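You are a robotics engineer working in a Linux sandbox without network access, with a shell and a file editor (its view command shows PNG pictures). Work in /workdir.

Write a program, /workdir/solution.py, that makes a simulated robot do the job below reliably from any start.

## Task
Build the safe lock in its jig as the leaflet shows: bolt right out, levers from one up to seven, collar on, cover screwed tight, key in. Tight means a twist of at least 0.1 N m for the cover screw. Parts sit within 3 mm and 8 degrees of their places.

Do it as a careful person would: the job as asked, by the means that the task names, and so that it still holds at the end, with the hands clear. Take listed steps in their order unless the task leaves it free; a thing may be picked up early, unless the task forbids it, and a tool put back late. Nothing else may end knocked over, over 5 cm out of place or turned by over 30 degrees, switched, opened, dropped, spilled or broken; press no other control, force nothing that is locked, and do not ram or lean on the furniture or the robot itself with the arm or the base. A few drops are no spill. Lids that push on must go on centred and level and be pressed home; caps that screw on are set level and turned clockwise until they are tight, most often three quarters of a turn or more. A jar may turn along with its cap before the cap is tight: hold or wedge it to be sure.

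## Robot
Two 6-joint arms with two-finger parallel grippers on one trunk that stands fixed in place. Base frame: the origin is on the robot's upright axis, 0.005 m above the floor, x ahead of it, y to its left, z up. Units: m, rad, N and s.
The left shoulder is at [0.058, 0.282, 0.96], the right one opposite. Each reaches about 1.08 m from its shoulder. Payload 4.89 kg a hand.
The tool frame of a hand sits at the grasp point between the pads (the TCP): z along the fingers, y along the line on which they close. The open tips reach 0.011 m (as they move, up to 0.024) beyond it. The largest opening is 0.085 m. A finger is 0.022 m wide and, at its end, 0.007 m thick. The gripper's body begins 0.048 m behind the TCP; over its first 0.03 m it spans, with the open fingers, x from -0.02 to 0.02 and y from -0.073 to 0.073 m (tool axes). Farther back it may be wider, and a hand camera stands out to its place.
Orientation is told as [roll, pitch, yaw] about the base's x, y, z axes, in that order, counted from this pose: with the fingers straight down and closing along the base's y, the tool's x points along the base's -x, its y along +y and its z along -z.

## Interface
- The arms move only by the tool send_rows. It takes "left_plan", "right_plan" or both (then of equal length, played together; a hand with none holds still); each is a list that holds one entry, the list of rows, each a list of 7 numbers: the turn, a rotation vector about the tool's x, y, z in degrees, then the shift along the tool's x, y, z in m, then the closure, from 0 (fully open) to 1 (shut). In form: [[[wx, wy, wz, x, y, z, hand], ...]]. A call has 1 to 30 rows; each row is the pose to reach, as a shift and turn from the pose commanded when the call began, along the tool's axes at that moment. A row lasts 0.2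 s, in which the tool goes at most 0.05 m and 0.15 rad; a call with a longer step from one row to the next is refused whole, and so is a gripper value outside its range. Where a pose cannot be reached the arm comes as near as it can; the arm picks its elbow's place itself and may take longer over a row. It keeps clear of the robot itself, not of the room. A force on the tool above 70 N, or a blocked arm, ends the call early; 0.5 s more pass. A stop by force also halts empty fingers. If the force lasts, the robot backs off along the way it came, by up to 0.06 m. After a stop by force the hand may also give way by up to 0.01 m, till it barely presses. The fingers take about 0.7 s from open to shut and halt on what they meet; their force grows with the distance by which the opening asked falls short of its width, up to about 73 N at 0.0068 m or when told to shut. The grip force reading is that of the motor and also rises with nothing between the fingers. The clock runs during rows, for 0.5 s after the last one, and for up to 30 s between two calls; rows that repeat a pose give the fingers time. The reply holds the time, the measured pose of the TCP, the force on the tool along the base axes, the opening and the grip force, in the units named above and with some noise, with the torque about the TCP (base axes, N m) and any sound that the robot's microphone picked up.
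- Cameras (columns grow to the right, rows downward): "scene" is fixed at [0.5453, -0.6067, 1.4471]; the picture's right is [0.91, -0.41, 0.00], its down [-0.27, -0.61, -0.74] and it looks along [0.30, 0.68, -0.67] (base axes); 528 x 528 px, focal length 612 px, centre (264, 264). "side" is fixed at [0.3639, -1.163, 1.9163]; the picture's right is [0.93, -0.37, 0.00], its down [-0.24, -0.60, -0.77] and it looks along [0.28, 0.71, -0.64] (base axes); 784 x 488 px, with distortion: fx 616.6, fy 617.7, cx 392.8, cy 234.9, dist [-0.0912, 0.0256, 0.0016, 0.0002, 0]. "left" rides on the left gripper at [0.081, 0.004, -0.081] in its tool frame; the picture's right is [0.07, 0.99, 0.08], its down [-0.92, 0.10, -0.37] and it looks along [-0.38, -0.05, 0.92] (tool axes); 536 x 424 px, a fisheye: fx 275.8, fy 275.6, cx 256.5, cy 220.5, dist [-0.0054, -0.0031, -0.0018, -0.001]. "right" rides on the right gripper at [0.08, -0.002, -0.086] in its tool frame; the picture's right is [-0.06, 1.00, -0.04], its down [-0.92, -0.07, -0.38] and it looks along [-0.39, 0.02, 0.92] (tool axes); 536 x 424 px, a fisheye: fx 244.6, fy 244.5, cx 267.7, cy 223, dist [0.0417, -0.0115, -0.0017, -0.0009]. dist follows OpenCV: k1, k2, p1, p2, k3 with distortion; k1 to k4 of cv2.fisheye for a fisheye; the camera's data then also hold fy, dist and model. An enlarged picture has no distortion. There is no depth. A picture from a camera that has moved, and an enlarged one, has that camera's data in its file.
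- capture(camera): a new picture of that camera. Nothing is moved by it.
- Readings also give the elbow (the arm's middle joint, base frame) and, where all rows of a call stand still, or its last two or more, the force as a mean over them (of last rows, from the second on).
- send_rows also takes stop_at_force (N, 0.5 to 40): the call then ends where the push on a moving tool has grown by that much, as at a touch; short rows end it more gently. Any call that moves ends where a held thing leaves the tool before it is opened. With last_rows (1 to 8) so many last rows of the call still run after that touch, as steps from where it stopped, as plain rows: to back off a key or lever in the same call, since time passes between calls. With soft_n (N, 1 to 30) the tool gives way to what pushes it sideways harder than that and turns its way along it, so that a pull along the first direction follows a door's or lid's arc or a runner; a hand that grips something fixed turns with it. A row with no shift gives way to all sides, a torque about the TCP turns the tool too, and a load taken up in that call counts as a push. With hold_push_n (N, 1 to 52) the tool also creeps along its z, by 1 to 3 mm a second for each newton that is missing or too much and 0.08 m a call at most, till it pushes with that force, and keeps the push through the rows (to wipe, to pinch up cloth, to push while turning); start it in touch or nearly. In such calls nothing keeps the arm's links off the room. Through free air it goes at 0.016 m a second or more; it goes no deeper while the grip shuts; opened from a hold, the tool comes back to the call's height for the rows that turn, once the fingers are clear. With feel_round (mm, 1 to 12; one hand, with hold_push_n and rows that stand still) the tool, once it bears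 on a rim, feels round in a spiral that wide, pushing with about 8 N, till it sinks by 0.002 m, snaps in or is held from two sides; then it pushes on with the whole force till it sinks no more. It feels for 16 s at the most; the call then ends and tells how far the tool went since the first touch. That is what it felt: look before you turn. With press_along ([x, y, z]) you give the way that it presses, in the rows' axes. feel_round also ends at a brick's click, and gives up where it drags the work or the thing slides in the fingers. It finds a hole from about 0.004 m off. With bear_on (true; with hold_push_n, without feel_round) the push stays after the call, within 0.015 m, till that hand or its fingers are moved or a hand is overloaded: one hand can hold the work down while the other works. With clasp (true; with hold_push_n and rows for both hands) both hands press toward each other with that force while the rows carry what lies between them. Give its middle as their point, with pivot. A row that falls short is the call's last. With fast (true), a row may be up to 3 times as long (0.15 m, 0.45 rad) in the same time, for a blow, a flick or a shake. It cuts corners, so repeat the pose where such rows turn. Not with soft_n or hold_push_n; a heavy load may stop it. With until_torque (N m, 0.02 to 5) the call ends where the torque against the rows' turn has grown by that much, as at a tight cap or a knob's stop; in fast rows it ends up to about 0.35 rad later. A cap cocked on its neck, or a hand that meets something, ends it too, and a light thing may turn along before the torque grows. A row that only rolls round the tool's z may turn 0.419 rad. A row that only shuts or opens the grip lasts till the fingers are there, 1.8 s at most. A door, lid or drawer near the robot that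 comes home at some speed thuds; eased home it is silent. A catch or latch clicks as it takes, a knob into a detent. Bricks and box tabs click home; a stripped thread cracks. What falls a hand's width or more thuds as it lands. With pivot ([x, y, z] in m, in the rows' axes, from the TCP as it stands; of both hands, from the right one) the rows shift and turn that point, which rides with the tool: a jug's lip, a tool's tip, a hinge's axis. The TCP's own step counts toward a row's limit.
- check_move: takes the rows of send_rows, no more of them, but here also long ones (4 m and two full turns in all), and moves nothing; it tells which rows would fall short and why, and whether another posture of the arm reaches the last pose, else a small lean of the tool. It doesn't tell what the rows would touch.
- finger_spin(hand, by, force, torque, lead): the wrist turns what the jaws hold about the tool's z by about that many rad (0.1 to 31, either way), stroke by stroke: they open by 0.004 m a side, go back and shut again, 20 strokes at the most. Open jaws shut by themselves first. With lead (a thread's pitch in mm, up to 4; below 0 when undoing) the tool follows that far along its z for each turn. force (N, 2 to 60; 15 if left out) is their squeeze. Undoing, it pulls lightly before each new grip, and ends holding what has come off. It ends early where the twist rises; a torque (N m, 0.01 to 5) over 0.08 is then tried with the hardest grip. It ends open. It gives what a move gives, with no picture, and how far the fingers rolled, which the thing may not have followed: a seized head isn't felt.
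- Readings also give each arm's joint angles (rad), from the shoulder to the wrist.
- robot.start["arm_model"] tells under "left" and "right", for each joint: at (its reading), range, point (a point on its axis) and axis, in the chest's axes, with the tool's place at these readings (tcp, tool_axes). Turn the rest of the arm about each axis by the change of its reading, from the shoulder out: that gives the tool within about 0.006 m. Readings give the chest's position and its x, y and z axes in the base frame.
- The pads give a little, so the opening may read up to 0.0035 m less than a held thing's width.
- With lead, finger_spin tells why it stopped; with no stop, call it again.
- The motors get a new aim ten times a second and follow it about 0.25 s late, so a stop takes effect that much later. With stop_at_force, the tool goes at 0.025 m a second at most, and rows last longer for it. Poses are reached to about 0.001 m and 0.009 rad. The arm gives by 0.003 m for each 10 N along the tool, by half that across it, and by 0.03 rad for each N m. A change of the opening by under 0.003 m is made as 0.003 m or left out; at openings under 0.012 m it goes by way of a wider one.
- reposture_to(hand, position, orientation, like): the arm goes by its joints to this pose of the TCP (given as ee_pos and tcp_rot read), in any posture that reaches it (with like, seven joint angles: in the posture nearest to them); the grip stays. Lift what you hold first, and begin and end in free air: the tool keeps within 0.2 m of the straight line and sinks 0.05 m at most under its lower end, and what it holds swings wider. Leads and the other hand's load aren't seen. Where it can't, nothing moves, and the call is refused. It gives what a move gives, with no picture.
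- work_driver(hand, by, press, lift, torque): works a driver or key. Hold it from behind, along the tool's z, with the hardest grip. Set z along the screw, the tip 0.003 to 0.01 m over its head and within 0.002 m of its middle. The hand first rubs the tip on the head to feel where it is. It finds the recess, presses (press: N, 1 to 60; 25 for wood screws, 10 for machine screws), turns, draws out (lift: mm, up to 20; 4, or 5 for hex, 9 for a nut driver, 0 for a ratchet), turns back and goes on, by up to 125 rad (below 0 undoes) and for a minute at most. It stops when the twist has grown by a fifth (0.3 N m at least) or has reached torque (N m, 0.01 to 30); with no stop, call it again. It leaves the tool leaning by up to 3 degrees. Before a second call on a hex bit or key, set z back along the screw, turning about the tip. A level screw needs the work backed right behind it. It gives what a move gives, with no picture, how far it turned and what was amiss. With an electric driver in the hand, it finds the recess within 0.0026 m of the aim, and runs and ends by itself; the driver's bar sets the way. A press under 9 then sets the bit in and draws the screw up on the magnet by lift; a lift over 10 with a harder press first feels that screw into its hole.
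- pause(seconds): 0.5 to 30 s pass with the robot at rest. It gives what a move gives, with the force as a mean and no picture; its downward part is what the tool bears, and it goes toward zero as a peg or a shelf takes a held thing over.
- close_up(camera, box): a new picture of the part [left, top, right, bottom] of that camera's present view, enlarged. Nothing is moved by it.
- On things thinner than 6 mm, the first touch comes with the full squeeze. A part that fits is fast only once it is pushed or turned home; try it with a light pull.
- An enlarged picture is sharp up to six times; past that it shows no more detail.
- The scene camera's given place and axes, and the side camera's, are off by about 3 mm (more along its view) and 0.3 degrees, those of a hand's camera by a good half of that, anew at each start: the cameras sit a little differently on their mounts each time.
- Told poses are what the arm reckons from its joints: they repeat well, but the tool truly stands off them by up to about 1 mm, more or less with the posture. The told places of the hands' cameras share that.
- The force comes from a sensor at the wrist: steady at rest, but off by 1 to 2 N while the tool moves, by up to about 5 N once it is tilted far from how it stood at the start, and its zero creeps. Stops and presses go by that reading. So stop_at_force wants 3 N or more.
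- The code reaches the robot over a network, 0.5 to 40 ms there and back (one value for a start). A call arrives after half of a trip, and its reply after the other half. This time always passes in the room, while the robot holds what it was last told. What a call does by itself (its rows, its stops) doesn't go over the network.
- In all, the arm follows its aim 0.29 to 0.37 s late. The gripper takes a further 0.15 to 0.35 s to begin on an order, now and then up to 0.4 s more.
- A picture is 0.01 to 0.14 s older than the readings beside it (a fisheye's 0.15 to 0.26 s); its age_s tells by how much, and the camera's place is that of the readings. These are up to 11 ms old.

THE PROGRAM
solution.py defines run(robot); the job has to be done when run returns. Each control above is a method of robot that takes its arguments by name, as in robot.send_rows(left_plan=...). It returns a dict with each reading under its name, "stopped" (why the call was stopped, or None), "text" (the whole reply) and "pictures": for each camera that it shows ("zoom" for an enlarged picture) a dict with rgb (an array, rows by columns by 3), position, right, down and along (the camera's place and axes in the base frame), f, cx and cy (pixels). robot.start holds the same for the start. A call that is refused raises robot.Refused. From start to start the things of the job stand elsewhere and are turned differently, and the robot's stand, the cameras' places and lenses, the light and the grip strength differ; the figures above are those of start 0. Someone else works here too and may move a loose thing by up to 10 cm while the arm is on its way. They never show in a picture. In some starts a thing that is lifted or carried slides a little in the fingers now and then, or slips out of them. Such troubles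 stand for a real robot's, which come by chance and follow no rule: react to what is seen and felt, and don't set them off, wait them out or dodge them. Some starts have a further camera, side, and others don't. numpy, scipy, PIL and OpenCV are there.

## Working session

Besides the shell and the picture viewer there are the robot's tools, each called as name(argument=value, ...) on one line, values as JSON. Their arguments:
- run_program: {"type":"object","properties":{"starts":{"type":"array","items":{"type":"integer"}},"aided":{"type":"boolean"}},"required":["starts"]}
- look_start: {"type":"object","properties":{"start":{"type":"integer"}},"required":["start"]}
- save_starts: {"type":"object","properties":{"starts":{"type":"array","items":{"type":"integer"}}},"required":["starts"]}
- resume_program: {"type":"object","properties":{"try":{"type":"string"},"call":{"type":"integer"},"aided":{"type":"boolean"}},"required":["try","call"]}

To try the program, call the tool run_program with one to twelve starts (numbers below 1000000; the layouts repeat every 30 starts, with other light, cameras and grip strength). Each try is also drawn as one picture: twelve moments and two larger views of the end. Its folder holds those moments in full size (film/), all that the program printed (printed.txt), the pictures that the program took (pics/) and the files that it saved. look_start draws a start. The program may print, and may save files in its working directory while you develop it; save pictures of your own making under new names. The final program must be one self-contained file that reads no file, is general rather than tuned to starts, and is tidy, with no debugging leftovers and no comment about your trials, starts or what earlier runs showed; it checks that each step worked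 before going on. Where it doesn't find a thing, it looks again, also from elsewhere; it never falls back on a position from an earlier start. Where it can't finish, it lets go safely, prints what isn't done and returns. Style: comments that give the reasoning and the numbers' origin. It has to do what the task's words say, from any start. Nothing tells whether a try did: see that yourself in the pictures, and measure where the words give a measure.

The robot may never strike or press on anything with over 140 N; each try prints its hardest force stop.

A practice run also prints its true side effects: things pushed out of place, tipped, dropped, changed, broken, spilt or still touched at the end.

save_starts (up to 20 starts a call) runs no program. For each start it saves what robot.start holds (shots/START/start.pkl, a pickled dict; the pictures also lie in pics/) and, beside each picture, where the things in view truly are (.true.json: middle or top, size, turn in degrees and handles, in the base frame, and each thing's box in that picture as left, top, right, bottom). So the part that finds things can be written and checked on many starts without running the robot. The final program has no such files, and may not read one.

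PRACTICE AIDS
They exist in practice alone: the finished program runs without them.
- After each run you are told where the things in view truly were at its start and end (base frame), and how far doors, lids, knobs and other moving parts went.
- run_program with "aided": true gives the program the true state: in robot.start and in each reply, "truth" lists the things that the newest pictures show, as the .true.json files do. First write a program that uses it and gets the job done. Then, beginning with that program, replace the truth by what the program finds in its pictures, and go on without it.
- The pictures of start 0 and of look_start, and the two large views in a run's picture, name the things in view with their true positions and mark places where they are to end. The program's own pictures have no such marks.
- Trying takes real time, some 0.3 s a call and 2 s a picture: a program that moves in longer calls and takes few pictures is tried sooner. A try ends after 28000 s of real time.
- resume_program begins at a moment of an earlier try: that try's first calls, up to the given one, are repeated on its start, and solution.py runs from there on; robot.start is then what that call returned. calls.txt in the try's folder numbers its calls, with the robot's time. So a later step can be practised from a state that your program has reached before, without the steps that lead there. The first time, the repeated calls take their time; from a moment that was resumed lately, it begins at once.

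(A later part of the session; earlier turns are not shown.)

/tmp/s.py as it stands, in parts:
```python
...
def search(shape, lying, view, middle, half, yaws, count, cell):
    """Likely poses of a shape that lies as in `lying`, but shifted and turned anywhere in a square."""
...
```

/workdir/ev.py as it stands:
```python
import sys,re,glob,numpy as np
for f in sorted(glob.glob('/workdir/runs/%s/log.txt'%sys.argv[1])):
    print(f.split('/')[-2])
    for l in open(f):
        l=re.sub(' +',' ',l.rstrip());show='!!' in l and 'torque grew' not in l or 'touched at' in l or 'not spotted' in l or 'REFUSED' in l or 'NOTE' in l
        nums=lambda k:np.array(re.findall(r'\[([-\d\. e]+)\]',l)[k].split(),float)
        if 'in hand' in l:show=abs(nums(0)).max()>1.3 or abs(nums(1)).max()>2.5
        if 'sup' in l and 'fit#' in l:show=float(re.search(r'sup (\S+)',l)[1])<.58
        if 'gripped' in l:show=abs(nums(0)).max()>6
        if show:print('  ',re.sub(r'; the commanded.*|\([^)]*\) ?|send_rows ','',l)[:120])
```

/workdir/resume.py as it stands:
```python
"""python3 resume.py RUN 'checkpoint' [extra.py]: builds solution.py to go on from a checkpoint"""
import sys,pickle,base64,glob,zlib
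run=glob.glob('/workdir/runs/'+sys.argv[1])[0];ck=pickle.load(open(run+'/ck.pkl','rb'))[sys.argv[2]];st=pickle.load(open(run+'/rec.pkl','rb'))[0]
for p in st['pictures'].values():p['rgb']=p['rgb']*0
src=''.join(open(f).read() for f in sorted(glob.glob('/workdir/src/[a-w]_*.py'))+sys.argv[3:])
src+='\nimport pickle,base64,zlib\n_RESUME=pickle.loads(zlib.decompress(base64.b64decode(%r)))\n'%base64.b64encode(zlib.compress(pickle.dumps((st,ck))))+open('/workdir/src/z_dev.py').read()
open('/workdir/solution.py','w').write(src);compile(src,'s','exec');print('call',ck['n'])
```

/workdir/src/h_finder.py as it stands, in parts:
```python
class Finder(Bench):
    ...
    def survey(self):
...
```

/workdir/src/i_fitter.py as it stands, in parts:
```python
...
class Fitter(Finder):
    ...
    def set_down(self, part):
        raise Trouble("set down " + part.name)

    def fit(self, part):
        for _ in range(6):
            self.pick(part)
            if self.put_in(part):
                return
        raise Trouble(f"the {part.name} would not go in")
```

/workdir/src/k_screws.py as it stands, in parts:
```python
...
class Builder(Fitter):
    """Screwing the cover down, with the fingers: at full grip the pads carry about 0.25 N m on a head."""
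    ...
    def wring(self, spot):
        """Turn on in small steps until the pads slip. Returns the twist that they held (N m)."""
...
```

View /workdir/v/a.png

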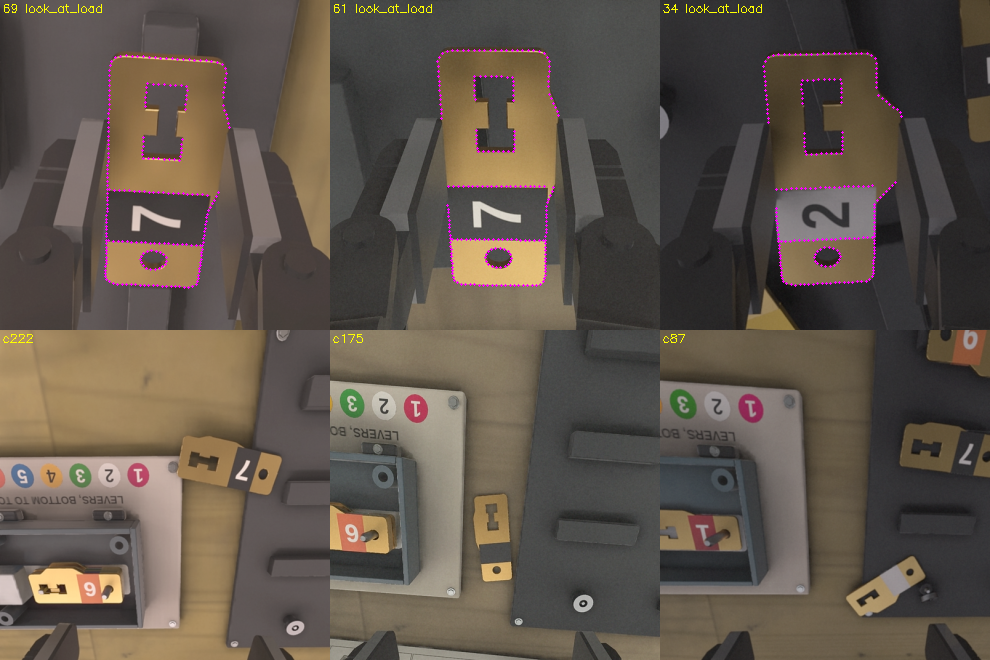

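```bash
cd /workdir
cat > /tmp/x.py <<'E'
_gf=grips_for
def grips_for(part):
    gs=[g for g in _gf(part) if g.point[2]<0 and not g.roll]
    for g in gs:g.point=g.point-(0,0,.0045)
    return gs
def run(robot):
    job = Builder(robot); job.survey()
    for p in job.levers[1:3]:job.fit(p)
E
python3 resume.py 012_start12 'lever 2' /tmp/x.py; grep -B12 -A4 '92 N' runs/012_start3/log.txt | cut -c1-110;  grep -e strokes -e wring runs/012*/log.txt | cut -c10-100 | grep -v start11; grep strokes runs/012_start11/log.txt
```

```text
call 75
[231 382s]     touch z 810.50 F 1.0
[232 384s]     touch z 810.50 F 3.0
[235 391s] stroke gap 1.30>0.60 w 10.4 g 84 turned 0.89 twist 0.00 [-4.  -1.3  0.4]
[240 403s] stroke gap 0.80>0.20 w 10.4 g 84 turned 1.59 twist 0.00 [-4.8  0.   0. ]
[245 414s] stroke gap 0.60>0.10 w 10.8 g 84 turned 2.09 twist 0.00 [-4.8  0.1  0.1]
[250 426s] stroke gap 1.20>0.40 w 10.8 g 84 turned 2.98 twist 0.00 [0.4 1.3 0.2]
[255 439s] stroke gap 0.80>0.10 w 10.4 g 84 turned 3.68 twist 0.00 [-3.6 -0.3  0.9]
[260 450s] stroke gap 0.80>0.30 w 10.8 g 84 turned 4.38 twist 0.00 [-1.3  1.3 -0.2]
[265 464s] stroke gap 1.30>0.50 w 10.4 g 84 turned 5.28 twist 0.00 [-0.2  0.3 -2.1]
[270 477s]    !! send_rows ['stopped in row 15 (right hand): the torque grew by the amount asked; the commande
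[270 477s] stroke gap 0.80>0.20 w 10.0 g 84 turned 5.92 twist 0.00 [-1.2 -0.9 -0.3]
[275 486s]    !! send_rows ['stopped in row 2 (right hand): the torque grew by the amount asked; the commanded
[277 488s]    !! send_rows ['stopped in row 1 (right hand): the force on the tool passed its limit at 92 N (th
[280 490s] wring [ 0.    0.3   0.01 -0.01  0.   -0.01]
[280 490s] stroke gap 1.60>4.10 w 0.0 g 66 turned 6.01 twist 0.15 [ 0.6 -0.5  0.6]
[282 494s] Traceback (most recent call last):
  File "solution.py", line 1458, in run
start10/log.txt:[236 420s] strokes right [ 0. -0.] 3.2174477879029197 -2.3825522120970852
start10/log.txt:[295 555s] wring [0.   0.03 0.06 0.1  0.14 0.19]
start10/log.txt:[297 558s] strokes right [ 0. -0.] 3.086484579655049 -2.513515420344956
start10/log.txt:[356 696s] wring [0.   0.04 0.09 0.11 0.16 0.15]
start3/log.txt:[225 371s] strokes right [ 0. -0.] 3.2144260438085857 -2.3855739561914193
start3/log.txt:[280 490s] wring [ 0.    0.3   0.01 -0.01  0.   -0.01]
start3/log.txt:    arm, grip, first, last = self.plan_strokes(spot, width)
start3/log.txt:  File "solution.py", line 1318, in plan_strokes
start30/log.txt:[246 411s] strokes right [ 0. -0.] 3.187310263565601 -2.412689736434404
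start30/log.txt:[303 539s] wring [0.   0.3  0.33 0.47]
start30/log.txt:[305 542s] strokes right [ 0. -0.] 3.054867142675767 -2.545132857324238
start30/log.txt:[353 652s] wring [0.   0.17 0.28 0.28 0.39]
start4/log.txt:[242 437s] strokes right [ 0. -0.] 3.119028655743788 -2.480971344256217
start4/log.txt:[304 586s] wring [0.   0.27 0.36]
start4/log.txt:[306 590s] strokes right [ 0. -0.] 2.9874859267130924 -2.6125140732869125
start4/log.txt:[365 734s] wring [0.   0.22 0.26 0.34 0.27 0.3 ]
start6/log.txt:[231 391s] strokes right [ 0. -0.] 3.1774331376838676 -2.4225668623161374
start6/log.txt:[288 528s] wring [0.   0.27 0.3  0.4 ]
start6/log.txt:[290 531s] strokes right [ 0. -0.] 3.049995544964695 -2.55000445503531
start6/log.txt:[354 684s] wring [0.   0.27 0.28 0.3  0.18 0.34]
start9/log.txt:[225 386s] strokes right [ 0. -0.] 3.144793082630352 -2.455206917369653
start9/log.txt:[274 507s] wring [0.   0.16 0.22 0.27 0.27 0.22]
start9/log.txt:[276 510s] strokes right [ 0. -0.] 3.0196585439865546 -2.5803414560134503
start9/log.txt:[330 637s] wring [0.   0.11 0.22 0.23 0.19 0.13]
[236 367s] strokes right [ 0. -0.] 3.277489286572556 -2.322510713427449
[292 496s] strokes left [ 0. -0.] 2.491774667125524 -3.108225332874481
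```

resume_program(try="012_start12", call=75, aided=true)

```text
start 12: the program ran to its end; ended at 162 s after 12 calls; force stops 0; side effects: none; picture: runs/013_start12/film.png
truly, at the start (base frame, m): red marked lever middle [0.853, 0.28, 0.761], turned -96.0 degrees; white marked lever middle [0.849, 0.199, 0.761], turned -105.0 degrees; green marked lever middle [0.795, 0.283, 0.761], turned 93.0 degrees; yellow marked lever middle [0.9, 0.288, 0.761], turned 98.0 degrees; blue marked lever middle [0.737, 0.286, 0.761], turned 87.0 degrees; orange marked lever middle [0.737, 0.196, 0.761], turned 87.0 degrees; black marked lever middle [0.793, 0.185, 0.761], turned -96.0 degrees; lever collar middle [0.9, 0.181, 0.762], turned -92.0 degrees; lock bolt middle [0.641, -0.307, 0.753], turned 59.0 degrees; lock cover middle [0.776, -0.28, 0.749], turned -180.0 degrees; safe key middle [0.913, -0.186, 0.792], turned -92.0 degrees; cover screw middle [0.906, -0.23, 0.77], turned -92.0 degrees; cover screw middle [0.905, -0.274, 0.77], turned -92.0 degrees; stubby screwdriver middle [0.871, -0.424, 0.758], turned 63.0 degrees
truly, at the end (base frame, m): red marked lever middle [0.846, -0.002, 0.761], turned -92.0 degrees; white marked lever middle [0.876, 0.154, 0.751], turned -85.0 degrees; green marked lever middle [0.795, 0.283, 0.761], turned 93.0 degrees; yellow marked lever middle [0.9, 0.288, 0.761], turned 98.0 degrees; blue marked lever middle [0.737, 0.286, 0.761], turned 87.0 degrees; orange marked lever middle [0.737, 0.196, 0.761], turned 87.0 degrees; black marked lever middle [0.793, 0.185, 0.761], turned -96.0 degrees; lever collar middle [0.9, 0.181, 0.762], turned -92.0 degrees; lock bolt middle [0.847, -0.029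, 0.769], turned -92.0 degrees; lock cover middle [0.776, -0.28, 0.749], turned -180.0 degrees; safe key middle [0.913, -0.186, 0.792], turned -92.0 degrees; cover screw middle [0.906, -0.23, 0.77], turned -92.0 degrees; cover screw middle [0.905, -0.274, 0.77], turned -92.0 degrees; leaflet middle [1.123, -0.15, 0.877], turned -104.0 degrees; stubby screwdriver middle [0.871, -0.424, 0.758], turned 63.0 degrees
Trouble('DROP lever 2')
```

```bash
cd /workdir; grep -v fit# runs/013*/log.txt | cut -c1-120; grep -A200 'strokes left' runs/012_start11/log.txt | grep -v '!!' | cut -c1-90 | head -28
```

```text
[0 0s] ===== lever 2
[0 0s] grip lever 2 left cost 0.0 {'point': array([ 0.03, -0.  , -0.01]), 'yaw': 3.1416, 'width': 0.0311, 'opening': 0.0
[5 153s] gripped lever 2 width 31.4 of 31.1 31.0 [-0.27  0.25  1.11]
[7 155s] in hand lever 2 [ 0.24  0.16 -0.01] [-0.44  0.48  0.32] w 31.4
[8 156s]    !! send_rows ['stopped in row 5 (left hand): the held thing left the tool; the commanded pose is now the mea
[9 156s] in hand lever 2 [-0.31 -0.51 -0.04] [ 0.06 -0.06  0.64] w 27.1
[12 162s] Traceback (most recent call last):
  File "solution.py", line 1469, in run
    try:_run(r)
        ~~~~^^^
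  File "solution.py", line 1402, in run
    for p in job.levers[1:3]:job.fit(p)
                             ~~~~~~~^^^
  File "solution.py", line 1462, in _f
    _CK[part.name]=_state(self);dbg('=====',part.name);_fit(self,part);_CK['after '+part.name]=_state(self)
                                                       ~~~~^^^^^^^^^^^
  File "solution.py", line 1286, in fit
    self.pick(part)
    ~~~~~~~~~^^^^^^
  File "solution.py", line 1182, in pick
    if part.width: self.overlook(part.middle(), .1); raise Trouble('DROP ' + part.name)
                                                     ^^^^^^^^^^^^^^^^^^^^^^^^^^^^^^^^^^
<run_path>.Trouble: DROP lever 2

[12 162s] END scale 1.0117854042496928
[292 496s] strokes left [ 0. -0.] 2.491774667125524 -3.108225332874481
[295 506s]   fit#84 look_at_case sup 0.96 (826.9 66.8 779.7 y-83.9 t0.1) moved 1.1mm 0.1de
[299 516s]     touch z 807.50 F 2.8
[302 521s] stroke gap 0.60>0.00 w 10.0 g 88 turned 0.50 twist 0.00 [ 5.8 -1.5 -0.6]
[307 534s] stroke gap 1.40>0.60 w 10.0 g 89 turned 1.39 twist 0.00 [ 1.5 -3.4  0.7]
[312 545s] stroke gap 0.40>0.20 w 9.7 g 88 turned 1.69 twist 0.00 [3.6 0.4 0.3]
[317 556s] stroke gap 1.20>0.30 w 10.0 g 88 turned 2.58 twist 0.00 [ 1.1 -3.6  0. ]
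[322 568s] stroke gap 0.90>0.10 w 10.0 g 89 turned 3.38 twist 0.00 [ 1.2 -2.1  0. ]
[327 581s] stroke gap 1.20>0.50 w 10.0 g 88 turned 4.28 twist 0.00 [ 0.5 -2.9 -0.5]
[332 594s] stroke gap 1.30>1.10 w 10.0 g 89 turned 5.17 twist 0.00 [-0.1 -2.6 -0.1]
[337 608s] stroke gap 1.00>0.30 w 9.7 g 89 turned 6.06 twist 0.00 [-0.2 -2.9 -0.4]
[342 619s] stroke gap 0.80>0.20 w 10.0 g 89 turned 6.55 twist 0.00 [-0.6  1.2  1.1]
[346 627s] stroke gap 3.10>3.10 w 0.0 g 79 turned 6.55 twist 0.00 [-1.47  0.21  3.22]
[350 633s] stroke gap 4.00>4.00 w 0.0 g 70 turned 6.55 twist 0.00 [-0.39  0.75  1.45]
[354 638s] stroke gap 3.30>3.30 w 0.0 g 78 turned 6.55 twist 0.00 [-0.95 -0.48  2.3 ]
[359 644s] stroke gap 0.10>0.10 w 10.0 g 88 turned 6.55 twist 0.00 [-0.8  0.   0.4]
[363 649s] stroke gap 1.30>1.30 w 5.9 g 86 turned 6.55 twist 0.00 [-0.88 -0.39  0.47]
[368 656s] stroke gap 0.20>0.30 w 10.0 g 89 turned 6.55 twist 0.00 [ 0.5  0.  -0.1]
[378 667s] wring [0.   0.24 0.03 0.04 0.02 0.03]
[378 667s] stroke gap 1.10>3.30 w 0.0 g 62 turned 6.65 twist 0.14 [-0.7 -0.2  0.6]
[388 678s] wring [0.   0.26 0.04 0.04 0.03 0.04]
[388 678s] stroke gap 0.30>3.60 w 0.0 g 79 turned 6.74 twist 0.15 [ 0.3 -0.6  3.2]
[398 688s] wring [0.   0.01 0.03 0.03 0.01 0.02]
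[398 688s] stroke gap 1.30>3.40 w 0.0 g 70 turned 6.84 twist 0.03 [0.1 0.  0. ]
[402 694s] stroke gap 3.20>3.20 w 0.0 g 79 turned 6.84 twist 0.00 [-1.06  1.08  2.25]
[412 706s] wring [0.   0.01 0.03 0.02 0.03 0.03]
[412 706s] stroke gap 1.20>3.30 w 0.0 g 70 turned 6.94 twist 0.03 [0.2 0.7 0.2]
[417 712s] stroke gap 0.10>0.10 w 9.7 g 89 turned 6.95 twist 0.00 [1.2 0.4 0.2]
```

```bash
cd /workdir
cat > stat.py <<'E'
import re,glob,sys,numpy as np,collections
np.set_printoptions(suppress=True,precision=1,linewidth=200)
D=collections.defaultdict(list)
for f in glob.glob('/workdir/runs/%s/log.txt'%sys.argv[1]):
    for l in open(f):
        if 'lowered' in l:h=float(l.split()[4])
        if 'fit#' in l:s=float(re.search(r'sup (\S+)',l)[1])
        if 'in hand' in l:s2=s
        if 'SEATED?' in l:D[l.split()[3]].append(np.r_[np.array(' '.join(re.findall(r'\[([-\d\. e]+)\]',l)).split(),float),h,s*10,s2*10])
for k,v in D.items():v=np.array(v);print(k,len(v),'mean',v.mean(0),'min',v.min(0),'max',v.max(0)[:7])
E
mv stat.py seats.py; python3 seats.py '012*'; grep -A12 'gripped key' runs/012_start4/log.txt | grep -e touch -e lower
```

```text
bolt 10 mean [-0.2 -0.2 -0.1  0.8 -0.1  0.1  0.3  8.4  8.5] min [-1.3 -0.7 -0.7  0.5 -1.  -0.  -0.1  7.7  8. ] max [0.6 0.4 0.5 1.4 0.6 0.2 0.8]
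lever 62 mean [0.  0.2 1.2 0.  0.2 0.1 4.1 8.6 8.7] min [-0.7 -0.8  0.3 -0.5 -0.6 -0.8  3.   7.7  5.8] max [0.9 0.8 2.  0.4 0.9 1.3 6. ]
collar 7 mean [-0.2  0.1  0.6  0.1 -0.2  0.1  3.6  9.8  9.7] min [-0.5 -0.7  0.3 -0.2 -0.4 -0.1  3.2  9.   9.5] max [0.3 0.5 0.9 0.3 0.1 0.3 3.9]
cover 7 mean [-0.  -0.   0.9 -0.1  0.1 -0.   0.7  7.2  7.7] min [-0.6 -0.8  0.8 -0.3 -0.3 -0.2  0.4  6.8  7.4] max [0.9 0.4 1.2 0.3 0.4 0.2 0.9]
screw 14 mean [ 0.1  0.1  5.5 -0.   0.   0.1  6.4  8.2  8.9] min [-0.2 -0.4  4.9 -0.7 -0.9 -0.1  5.3  6.1  6.8] max [0.6 0.6 6.1 0.6 0.7 0.3 7.1]
key 6 mean [-0.2 -0.3 -0.2  0.3  0.2 -0.5  0.6  7.2  6.8] min [-0.6 -0.7 -0.8 -0.3 -0.5 -1.4  0.1  6.1  6.1] max [0.  0.  0.3 0.8 1.  0.9 1.5]
[381 765s]     touch z 849.60 F 2.6
[381 765s] lowered to 0.1 of -3.0 True [ 0.02 -0.63  3.48]
```

```bash
cd /workdir && ls && wc -l src/* && cat src/a_geom.py src/b_model.py
```

```text
D0.pkl
D1.pkl
__pycache__
build.sh
dev.py
ed.py
ev.py
fits.py
m1.py
m2.py
m3.py
m4.py
m5.py
m6.py
m7.py
meas.py
mont.py
p0.pkl
p1.pkl
pics
replay.py
resume.py
runs
seats.py
shots
solution.py
src
start0
t1.py
t2.py
t3.py
truth.py
v
   71 src/a_geom.py
   94 src/b_model.py
  134 src/c_parts.py
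  142 src/d_view.py
  177 src/e_arm.py
  104 src/f_find.py
  267 src/g_job.py
  103 src/h_finder.py
  197 src/i_fitter.py
  105 src/k_screws.py
   34 src/x1.py
   22 src/x2.py
    8 src/x3.py
   46 src/x_base.py
   69 src/z_dev.py
 1573 total
import functools
import itertools

import cv2
import numpy as np
from scipy.optimize import least_squares, linear_sum_assignment
from scipy.spatial.transform import Rotation

MM = 0.001
DEG = np.pi / 180
inv = np.linalg.inv
norm = np.linalg.norm


class Trouble(Exception):
    """A step cannot be finished."""


# ---------------------------------------------------------------- poses (4 x 4 matrices)

def shift(x=0.0, y=0.0, z=0.0):
    pose = np.eye(4)
    pose[:3, 3] = x, y, z
    return pose


def turn(x=0.0, y=0.0, z=0.0):
    """The turn by a rotation vector."""
    pose = np.eye(4)
    pose[:3, :3] = cv2.Rodrigues(np.array([x, y, z], float))[0]
    return pose


def nudge(six):
    """The pose made of a shift (first three numbers) and a rotation vector."""
    return shift(*six[:3]) @ turn(*six[3:6])


def apply(pose, points):
    return np.asarray(points, float) @ pose[:3, :3].T + pose[:3, 3]


def place_of(pose):
    return pose[:3, 3]


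def rotvec_of(pose):
    return Rotation.from_matrix(pose[:3, :3]).as_rotvec()


def yaw_of(pose):
    return np.arctan2(pose[1, 0], pose[0, 0])


def tilt_of(pose):
    return np.arccos(np.clip(pose[2, 2], -1, 1))


def raised(pose, height):
    return shift(z=height) @ pose


def apart(a, b):
    """Distance and angle between two poses."""
    return norm(place_of(a) - place_of(b)), norm(rotvec_of(inv(a) @ b))


def wrap(angle):
    return (angle + np.pi) % (2 * np.pi) - np.pi


# ---------------------------------------------------------------- shapes

def circle(x, y, diameter):
    angles = np.linspace(0, 2 * np.pi, 32, endpoint=False)
    return np.c_[x + diameter / 2 * np.cos(angles), y + diameter / 2 * np.sin(angles)]


def oblong(x0, x1, y0, y1, radius=0.0):
    """A rectangle, anticlockwise, with corners rounded by radius."""
    if not radius:
        return np.array([(x1, y1), (x0, y1), (x0, y0), (x1, y0)], float)
    centres = oblong(x0 + radius, x1 - radius, y0 + radius, y1 - radius)
    return np.array([centre + radius * np.array([np.cos(a), np.sin(a)])
                     for k, centre in enumerate(centres)
                     for a in (k + np.linspace(0, 1, 5)) * np.pi / 2])


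class Shape:
    """A thing as convex prisms, and points on the edges that a camera can see of it.

    It is described in mm, and kept in m and multiplied by this start's scale.
    """

    def __init__(self, scale=1.0, spacing=1.5):
        self.unit = scale * MM
        self.spacing = spacing
        self.solids = []
        self.points = np.zeros((0, 3))
        self.tangents = np.zeros((0, 3))
        # The two faces beside each point of a round wall: it is an edge only where it is the
        # outline, i.e. where one face is seen and the other not. Zero for a sharp edge.
        self.faces = np.zeros((0, 2, 3))

    def line(self, corners, faces=None, frame=np.eye(3)):
        corners = np.asarray(corners, float) @ frame.T
        steps = np.diff(corners, axis=0)
        lengths = norm(steps, axis=1)
        ends = np.cumsum(lengths)
        count = max(2, int(round(ends[-1] / self.spacing)))
        along = (np.arange(count) + 0.5) * ends[-1] / count
        piece = np.searchsorted(ends, along)
        tangents = steps[piece] / lengths[piece, None]
        points = corners[piece + 1] - tangents * (ends[piece] - along)[:, None]
        faces = np.zeros((2, 3)) if faces is None else faces @ frame.T
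        self.points = np.r_[self.points, points * self.unit]
        self.tangents = np.r_[self.tangents, tangents]
        self.faces = np.r_[self.faces, np.tile(faces, (count, 1, 1))]
        return self

    def loop(self, outline, z, frame=np.eye(3)):
        closed = np.r_[outline, outline[:1]]
        return self.line(np.c_[closed, np.full(len(closed), z)], frame=frame)

    def prism(self, outline, z0, z1, edges="top side foot", frame=np.eye(3)):
        outline = np.asarray(outline, float)
        steps = np.roll(outline, -1, axis=0) - outline
        normals = np.c_[steps[:, 1], -steps[:, 0], np.zeros(len(steps))]
        normals /= norm(normals, axis=1)[:, None]
        offsets = np.r_[np.sum(normals[:, :2] * outline, axis=1), z1, -z0]
        self.solids.append((np.r_[normals, [(0, 0, 1), (0, 0, -1)]] @ frame.T, offsets * self.unit))
        if "top" in edges:
            self.loop(outline, z1, frame)
        if "foot" in edges:
            self.loop(outline, z0, frame)
        if "side" in edges:
            for k, (x, y) in enumerate(outline):
                faces = normals[[k - 1, k]]
                self.line([(x, y, z0), (x, y, z1)], faces if faces[0] @ faces[1] > 0.8 else None, frame)
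        return self

    def hides(self, points, eye, margin):
        """Which points have the shape, grown by margin, between them and the eye."""
        hidden = np.zeros(len(points), bool)
        for normals, offsets in self.solids:
            rate = (eye - points) @ normals.T
            rate[np.abs(rate) < 1e-12] = 1e-12
            crossing = (offsets + margin - points @ normals.T) / rate
            enters = np.where(rate < 0, crossing, 0).max(axis=1, initial=0)
            leaves = np.where(rate > 0, crossing, 1).min(axis=1, initial=1)
            hidden |= enters < leaves
        return hidden

    def distance(self, points):
        """About how far each point is outside the shape (below 0: inside)."""
        return np.min([(points @ normals.T - offsets).max(axis=1) for normals, offsets in self.solids], axis=0)

    def edges_from(self, eye):
        """The edge points, and their tangents, that the shape shows to an eye."""
        facing = np.einsum("nij,nj->ni", self.faces, eye - self.points)
        chosen = np.flatnonzero(facing[:, 0] * facing[:, 1] <= 0)
        chosen = chosen[~self.hides(self.points[chosen], eye, -0.05 * MM)]
        return self.points[chosen], self.tangents[chosen]
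```

```bash
cd /workdir && cat src/c_parts.py src/d_view.py
```

```text
# ---------------------------------------------------------------- the kit
# Sizes are in mm, measured in close-ups, for a case 120 mm long. The whole kit is some percent
# larger or smaller at each start, which the survey of the jig measures. The case's frame lies
# midway between its screw bosses at the height of the rim; the bolt shoots along its +x.

BENCH_Z = -40.9
PLATE_Z = -28.9
FLOOR_Z = -25.1
POST = (-34.6, 7.25)
POST_TOP = 5.9
DOWEL = (48.15, -29.35)
SCREW_HOLES = ((-48.15, -29.35), (48.15, 29.35))
KEYHOLE = (0.0, -19.8)
DOTS = [(20.22 * k, -70.75) for k in range(-3, 4)]  # the jig's legend: marks 1 to 7
TAIL = 2.4  # thickness of the bolt's tail
LEVER = 2.35
LEVER_SIDE = 12.38
COLLAR = 4.2
COVER = 2.7
ESCUTCHEON = 14.1
SCREW = 17.4
HEAD = 4.1
TRAY = 8.1
RAIL = 17.8
BLOCK = 25.0
SOCKETS = ((-47.8, 2.6), (-4.8, 0.0), (38.9, 0.0))  # in the block, for the key and the screws

ACROSS_X = np.array([[0, 0, 1], [1, 0, 0], [0, 1, 0]], float)  # an outline in (y, z), drawn out along x
ACROSS_Y = np.array([[0, 1, 0], [0, 0, 1], [1, 0, 0]], float)  # an outline in (z, x), drawn out along y


def jig_shape(scale):
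    shape = Shape(scale, 1.8).prism(oblong(-91.5, 101, -82.2, 62, 2), BENCH_Z, PLATE_Z - 1, "top")
    for x, y in DOTS:
        shape.loop(circle(x, y, 15.2), PLATE_Z)
    shape.prism(oblong(-60, 60, -40.9, 39.85), PLATE_Z, FLOOR_Z, "")
    for wall in ((-60, 60, -40.9, -37.5), (-60, 60, 36.6, 39.85), (-60, -56.65, -37.5, 36.6),
                 (56.65, 60, -37.5, -6.95), (56.65, 60, 21.65, 36.6)):
        shape.prism(oblong(*wall), PLATE_Z, -0.6, "top")  # the rim's bevel puts its edges lower
    for x, y in SCREW_HOLES:
        shape.prism(circle(x, y, 12.65), FLOOR_Z, 0, "top").loop(circle(x, y, 5.45), 0)
    shape.prism(circle(*DOWEL, 11.5), FLOOR_Z, 0, "")
    for x, y in (POST, DOWEL):
        shape.prism(circle(x, y, 5.3), FLOOR_Z, 3.5, "").loop(circle(x, y, 3.15), POST_TOP - 0.1)
    return shape


def tray_shape():
    """Its frame lies under the collar's peg. Seven rails carry the levers."""
    shape = Shape(spacing=2.0).prism(oblong(-135, 55, -203, 35), 0, TRAY, "")
    for x, y in list(itertools.product((0, -99.5), -55.7 * np.arange(4)))[1:]:
        shape.prism(oblong(x - 26, x + 26, y - 7.5, y + 7.5), TRAY, RAIL, "top")
    return shape


def block_shape(scale):
    return Shape(scale, 2.5).prism(oblong(-71.8, 71.8, -26, 26), 0, BLOCK)


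def bolt_shape(scale):
    """Its frame lies at the far end of its slot, where the post stands when the bolt is right out."""
    shape = Shape(scale).prism(oblong(-13.6, 112, -13.5, 13.5, 2), 0, TAIL, "")
    shape.line([(70, 13.5, TAIL), (-13.6, 13.5, TAIL), (-13.6, -13.5, TAIL), (70, -13.5, TAIL)])
    shape.prism(oblong(69.9, 114.2, -13.35, 13.35), 0, 18.7)
    shape.prism(oblong(48.3, 51.7, -1.7, 1.7), TAIL, 23.6, "top side")
    shape.spacing = 0.8
    return shape.loop(oblong(-3.4, 16.8, -3.4, 3.4, 3.39), TAIL)


def lever_shape(scale, belly=None):
    """Its frame lies in its pivot hole. The belly, which the key lifts, differs from lever to lever."""
    outline = oblong(-9.55, 59.2, -LEVER_SIDE, LEVER_SIDE, 2.8)
    shape = Shape(scale, 1.2).prism(outline, 0, LEVER, "")
    rim = np.r_[[(50, -LEVER_SIDE)], np.roll(outline, 5, axis=0), [(17, -LEVER_SIDE)]]
    if belly is not None:
        low = -LEVER_SIDE - belly
        bulge = np.array([(17.5, -LEVER_SIDE), (25, low), (43.5, low), (49, -LEVER_SIDE)])
        shape.prism(bulge, 0, LEVER, "")
        rim = np.r_[rim, bulge]
    shape.line(np.c_[rim, np.full(len(rim), LEVER)]).loop(circle(0, 0, 6.85), LEVER)
    for x in (6.15, 22.95):  # the borders of the coloured mark
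        shape.line([(x, -LEVER_SIDE, LEVER), (x, LEVER_SIDE, LEVER)])
    for mouth, end in ((39.4, 33.0), (46.4, 52.85)):  # the gate's two pockets
        shape.line([(mouth, 4.43, LEVER), (end, 4.43, LEVER), (end, -4.43, LEVER), (mouth, -4.43, LEVER)])
    return shape


def collar_shape(scale):
    return Shape(scale, 0.5).prism(circle(0, 0, 15.4), 0, COLLAR).loop(circle(0, 0, 6.57), COLLAR)


def cover_shape(scale):
    shape = Shape(scale, 1.8).prism(oblong(-60, 60, -40.8, 39.85, 2.5), 0, COVER - 0.3, "top")
    shape.prism(oblong(-10.35, 10.35, -38.8, 16.9, 4), COVER, ESCUTCHEON - 0.6, "top foot")
    shape.spacing = 1.0
    for x, y in (POST, DOWEL, *SCREW_HOLES):
        shape.loop(circle(x, y, 7.3), COVER - 0.2)
    keyhole = np.r_[np.roll(circle(*KEYHOLE, 8), 4, axis=0)[:25], [(-2.8, -33.8), (2.8, -33.8)]]
    return shape.loop(keyhole, ESCUTCHEON - 0.3)


def screw_shape(scale):
    """Its frame lies at its tip."""
    shape = Shape(scale, 0.4).prism(circle(0, 0, 5.2), 1.0, SCREW - HEAD, "side foot")
    shape.prism(circle(0, 0, 10.3), SCREW - HEAD, SCREW - 1.25)
    return shape.prism(circle(0, 0, 8.37), SCREW - 1.25, SCREW, "top")


def key_shape(scale):
    """Its frame lies at its tip; the bit points along -y."""
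    shape = Shape(scale, 0.8).prism(circle(0, 0, 6.3), 0.8, 60, "side foot")
    shape.prism(oblong(-1.6, 1.6, -11, -3), 1.2, 20.3)
    shape.prism(circle(0, 72.8, 28.9), -1.8, 1.8, "top foot", ACROSS_X)
    for face in (-1.8, 1.8):
        shape.loop(circle(0, 75.5, 10.6), face, ACROSS_X)
    return shape


@functools.lru_cache(maxsize=256)
def hand_shape(opening, margin=0.0):
    """The gripper in its tool frame, grown by margin (mm). Its points outline the fingers."""
    inner, tip = opening / MM / 2, tip_depth(opening) / MM + margin
    shape = Shape(spacing=3.0)
    for side in (-1, 1):
        pad = sorted((side * (inner - 0.3 * margin), side * (inner + 7 + margin)))
        shape.prism(oblong(tip - 39, tip, -11 - margin, 11 + margin, 4), *pad, "top foot", ACROSS_Y)
        backing = sorted((side * (inner + 7), side * (inner + 13.5 + margin)))
        shape.prism(oblong(-7.5 - margin, 7.5 + margin, *backing), tip - 40, tip - 5.5, "top side")
        links = np.array([(inner + 1, tip - 35), (6, -75), (70, -75), (inner + 30, tip - 43), (inner + 15, tip - 35)])
        shape.prism((links * (side, 1))[::side], -16 - 2 * margin, 16 + 2 * margin, "", ACROSS_X)
    shape.prism(oblong(-20, 20, -30, 30), -80, -48, "").prism(oblong(-58, 40, -43, 43), -200, -76, "")
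    return shape.prism(oblong(60, 100, -22, 22), -120, -100, "")  # the camera, behind its lens


# ---------------------------------------------------------------- pictures

GAMMA = 2.2


class View:
    """A picture with its camera. `hiders` are the (shape, pose) pairs that block its sight."""

    def __init__(self, picture, mount_error=np.eye(4), hiders=()):
        self.lens = picture
        self.told = shift(*picture["position"])
        axes = np.column_stack([picture["right"], picture["down"], picture["along"]])
        self.told[:3, :3] = Rotation.from_matrix(axes).as_matrix()
        self.pose = self.told @ mount_error
        self.hiders = list(hiders)
        self.searches = {}  # results of search(), which like things share
        self.image = cv2.GaussianBlur(np.asarray(picture["rgb"], np.float32), (0, 0), 0.7)
        self.size = np.array(self.image.shape[1::-1])
        # Most of a picture is plain, so the median step between pixels measures its grain.
        self.grain = max(0.7, float(np.median(norm(self.image[::3, 2:] - self.image[::3, :-2], axis=2))) / 2)

    def through_lens(self, points):
        """Pixels of points given in the camera's frame (the lens models of OpenCV)."""
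        lens = self.lens
        x, y, z = points[..., 0], points[..., 1], points[..., 2]
        if lens.get("model") == "fisheye":
            r = np.hypot(x, y) + 1e-12
            angle = np.minimum(np.arctan2(r, z), 1.5)
            gain = angle * np.polyval([*lens["dist"][::-1], 1], angle ** 2) / r
            u, v = x * gain, y * gain
        else:
            u, v = x / np.maximum(z, 1e-4), y / np.maximum(z, 1e-4)
            if lens.get("model") == "radial":
                k1, k2, p1, p2, k3 = lens["dist"]
                r2 = np.minimum(u * u + v * v, 1.5)
                gain = np.polyval([k3, k2, k1, 1], r2)
                u, v = (u * gain + 2 * p1 * u * v + p2 * (r2 + 2 * u * u),
                        v * gain + 2 * p2 * u * v + p1 * (r2 + 2 * v * v))
        return np.stack([lens["f"] * u + lens["cx"], lens.get("fy", lens["f"]) * v + lens["cy"]], axis=-1)

    def pixels(self, points):
        return self.through_lens(apply(inv(self.pose), points))

    def frames(self, pixels, border=3):
        inside = np.all((pixels >= border) & (pixels <= self.size - 1 - border), axis=-1)
        if self.lens.get("model") == "fisheye":  # its picture is a disc as wide as the frame
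            inside &= norm(pixels - (self.lens["cx"], self.lens["cy"]), axis=-1) < 0.98 * self.lens["f"]
        return inside

    def shows(self, points, hiders=()):
        """Which points are in the picture and not behind something known."""
        seen = self.frames(self.pixels(points))
        for shape, pose in [*self.hiders, *hiders]:
            back = inv(pose)
            seen[seen] = ~shape.hides(apply(back, points[seen]), apply(back, place_of(self.pose)), 0.0)
        return seen

    def colours(self, pixels):
        pixels = np.asarray(pixels, np.float32)
        table = pixels.reshape(len(pixels), -1, 2)
        return cv2.remap(self.image, table, None, cv2.INTER_CUBIC,
                         borderMode=cv2.BORDER_REPLICATE).reshape(*pixels.shape[:-1], 3)

    def edges_of(self, shape, pose, hiders=()):
        """A shape's edges in this picture: its points, their pixels and the edges' normals there."""
        points, tangents = shape.edges_from(apply(inv(pose), place_of(self.pose)))
        seen = self.shows(apply(pose, points), hiders)
        points, tangents = points[seen], tangents[seen]
        pixels = self.pixels(apply(pose, points))
        along = self.pixels(apply(pose, points + 1e-4 * tangents)) - pixels
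        along /= norm(along, axis=1)[:, None] + 1e-12
        return points, pixels, along[:, ::-1] * (1, -1)

    def steps_across(self, pixels, normals, reach):
        """The four strongest colour steps along each normal: their offsets (px) and weights (0 to 1)."""
        offsets = np.arange(-reach - 1.5, reach + 2, 0.5)
        sideways = normals[:, ::-1] * (1, -1)
        lines = pixels[:, None] + offsets[:, None] * normals[:, None]
        profile = np.mean([self.colours(lines + k * sideways[:, None]) for k in (-2, -1, 0, 1, 2)], axis=0)
        here = norm(profile[:, 4:-1] - profile[:, 1:-4], axis=2) / 1.5 / self.grain
        # A lens blurs light, not pixel values: only with the gamma undone does an edge lie where it is steepest.
        light = (np.maximum(profile, 0) / 255) ** GAMMA
        slope = norm(light[:, 3:] - light[:, :-3], axis=2)
        before, middle, after = slope[:, :-2], slope[:, 1:-1], slope[:, 2:]
        peak = (middle > before) & (middle >= after) & (here > 1.8)
        summit = 0.25 * (after - before) / np.maximum(2 * middle - before - after, 1e-9)
        where = offsets[1:-4] + 0.75 + np.where(peak, summit, 0)
        weight = np.where(peak, here ** 2 / (here ** 2 + 3.0 ** 2), 0)
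        # Sharpening leaves a faint echo on both sides of a strong edge.
        weight *= here > 0.3 * cv2.dilate(here, np.ones((1, 13), np.uint8))
        best = np.argsort(-weight, axis=1)[:, :4]
        return np.take_along_axis(where, best, 1), np.take_along_axis(weight, best, 1)


def adjust(shape, views, poses_of, spread, reach, hiders=()):
    """Least-squares fit of a shape's edges to those in the pictures.

    poses_of(x, view) gives the shape's and the camera's pose for the unknowns x, which are
    expected within `spread` of 0. Edges are looked for within `reach` (m), then ever nearer.
    Returns x and the share of the edge points that have an edge in the picture.
    """
    spread = np.asarray(spread, float)
    x = np.zeros(len(spread))
    support = 0.0
    for stage in (1.0, 0.5, 0.25, 0.0):
        slopes, offsets, weights, widths = [], [], [], []
        for view in views:
            pose, view.pose = poses_of(x, view)
            points, pixels, normals = view.edges_of(shape, pose, hiders)
            if len(points) < 8:
                continue
            per_metre = view.lens["f"] / norm(apply(pose, points.mean(axis=0)) - place_of(view.pose))
            width = max(0.6, 0.12 * MM * per_metre, 0.4 * stage * reach * per_metre)
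            offset, weight = view.steps_across(pixels, normals, np.ceil(2.5 * width))
            columns = []
            for step in np.diag(spread * 1e-3):
                moved, camera = poses_of(x + step, view)
                change = view.through_lens(apply(inv(camera) @ moved, points)) - pixels
                columns.append(np.sum(change * normals, axis=1) * 1e3)
            slopes.append(np.transpose(columns))
            offsets.append(offset)
            weights.append(weight)
            widths.append(np.full(len(points), width))
        if not slopes:
            return x, 0.0
        slopes, offsets, weights, widths = map(np.concatenate, (slopes, offsets, weights, widths))
        rows = np.arange(len(slopes))
        step = np.zeros(len(x))
        for narrowing in (1.4, 1.4, 1.2, 1.0, 1.0, 0.8, 0.8) if stage else (1.0,) * 4:
            misses = offsets - (slopes @ step)[:, None]
            belief = weights * np.exp(-0.5 * (misses / (narrowing * widths[:, None])) ** 2)
            choice = belief.argmax(axis=1)
            # Neighbouring points err alike, so that four of them count as one.
            trust = belief[rows, choice] / widths ** 2 / 4
            step = np.linalg.solve(slopes.T @ (slopes * trust[:, None]) + np.eye(len(x)),
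                                   slopes.T @ (trust * offsets[rows, choice]) - x / spread)
        x = x + step * spread
        near = np.abs(offsets - (slopes @ step)[:, None]) < 1.7 * widths[:, None]
        support = float(np.mean(np.minimum(1, 1.5 * (weights * near).max(axis=1))))
    return x, support
```

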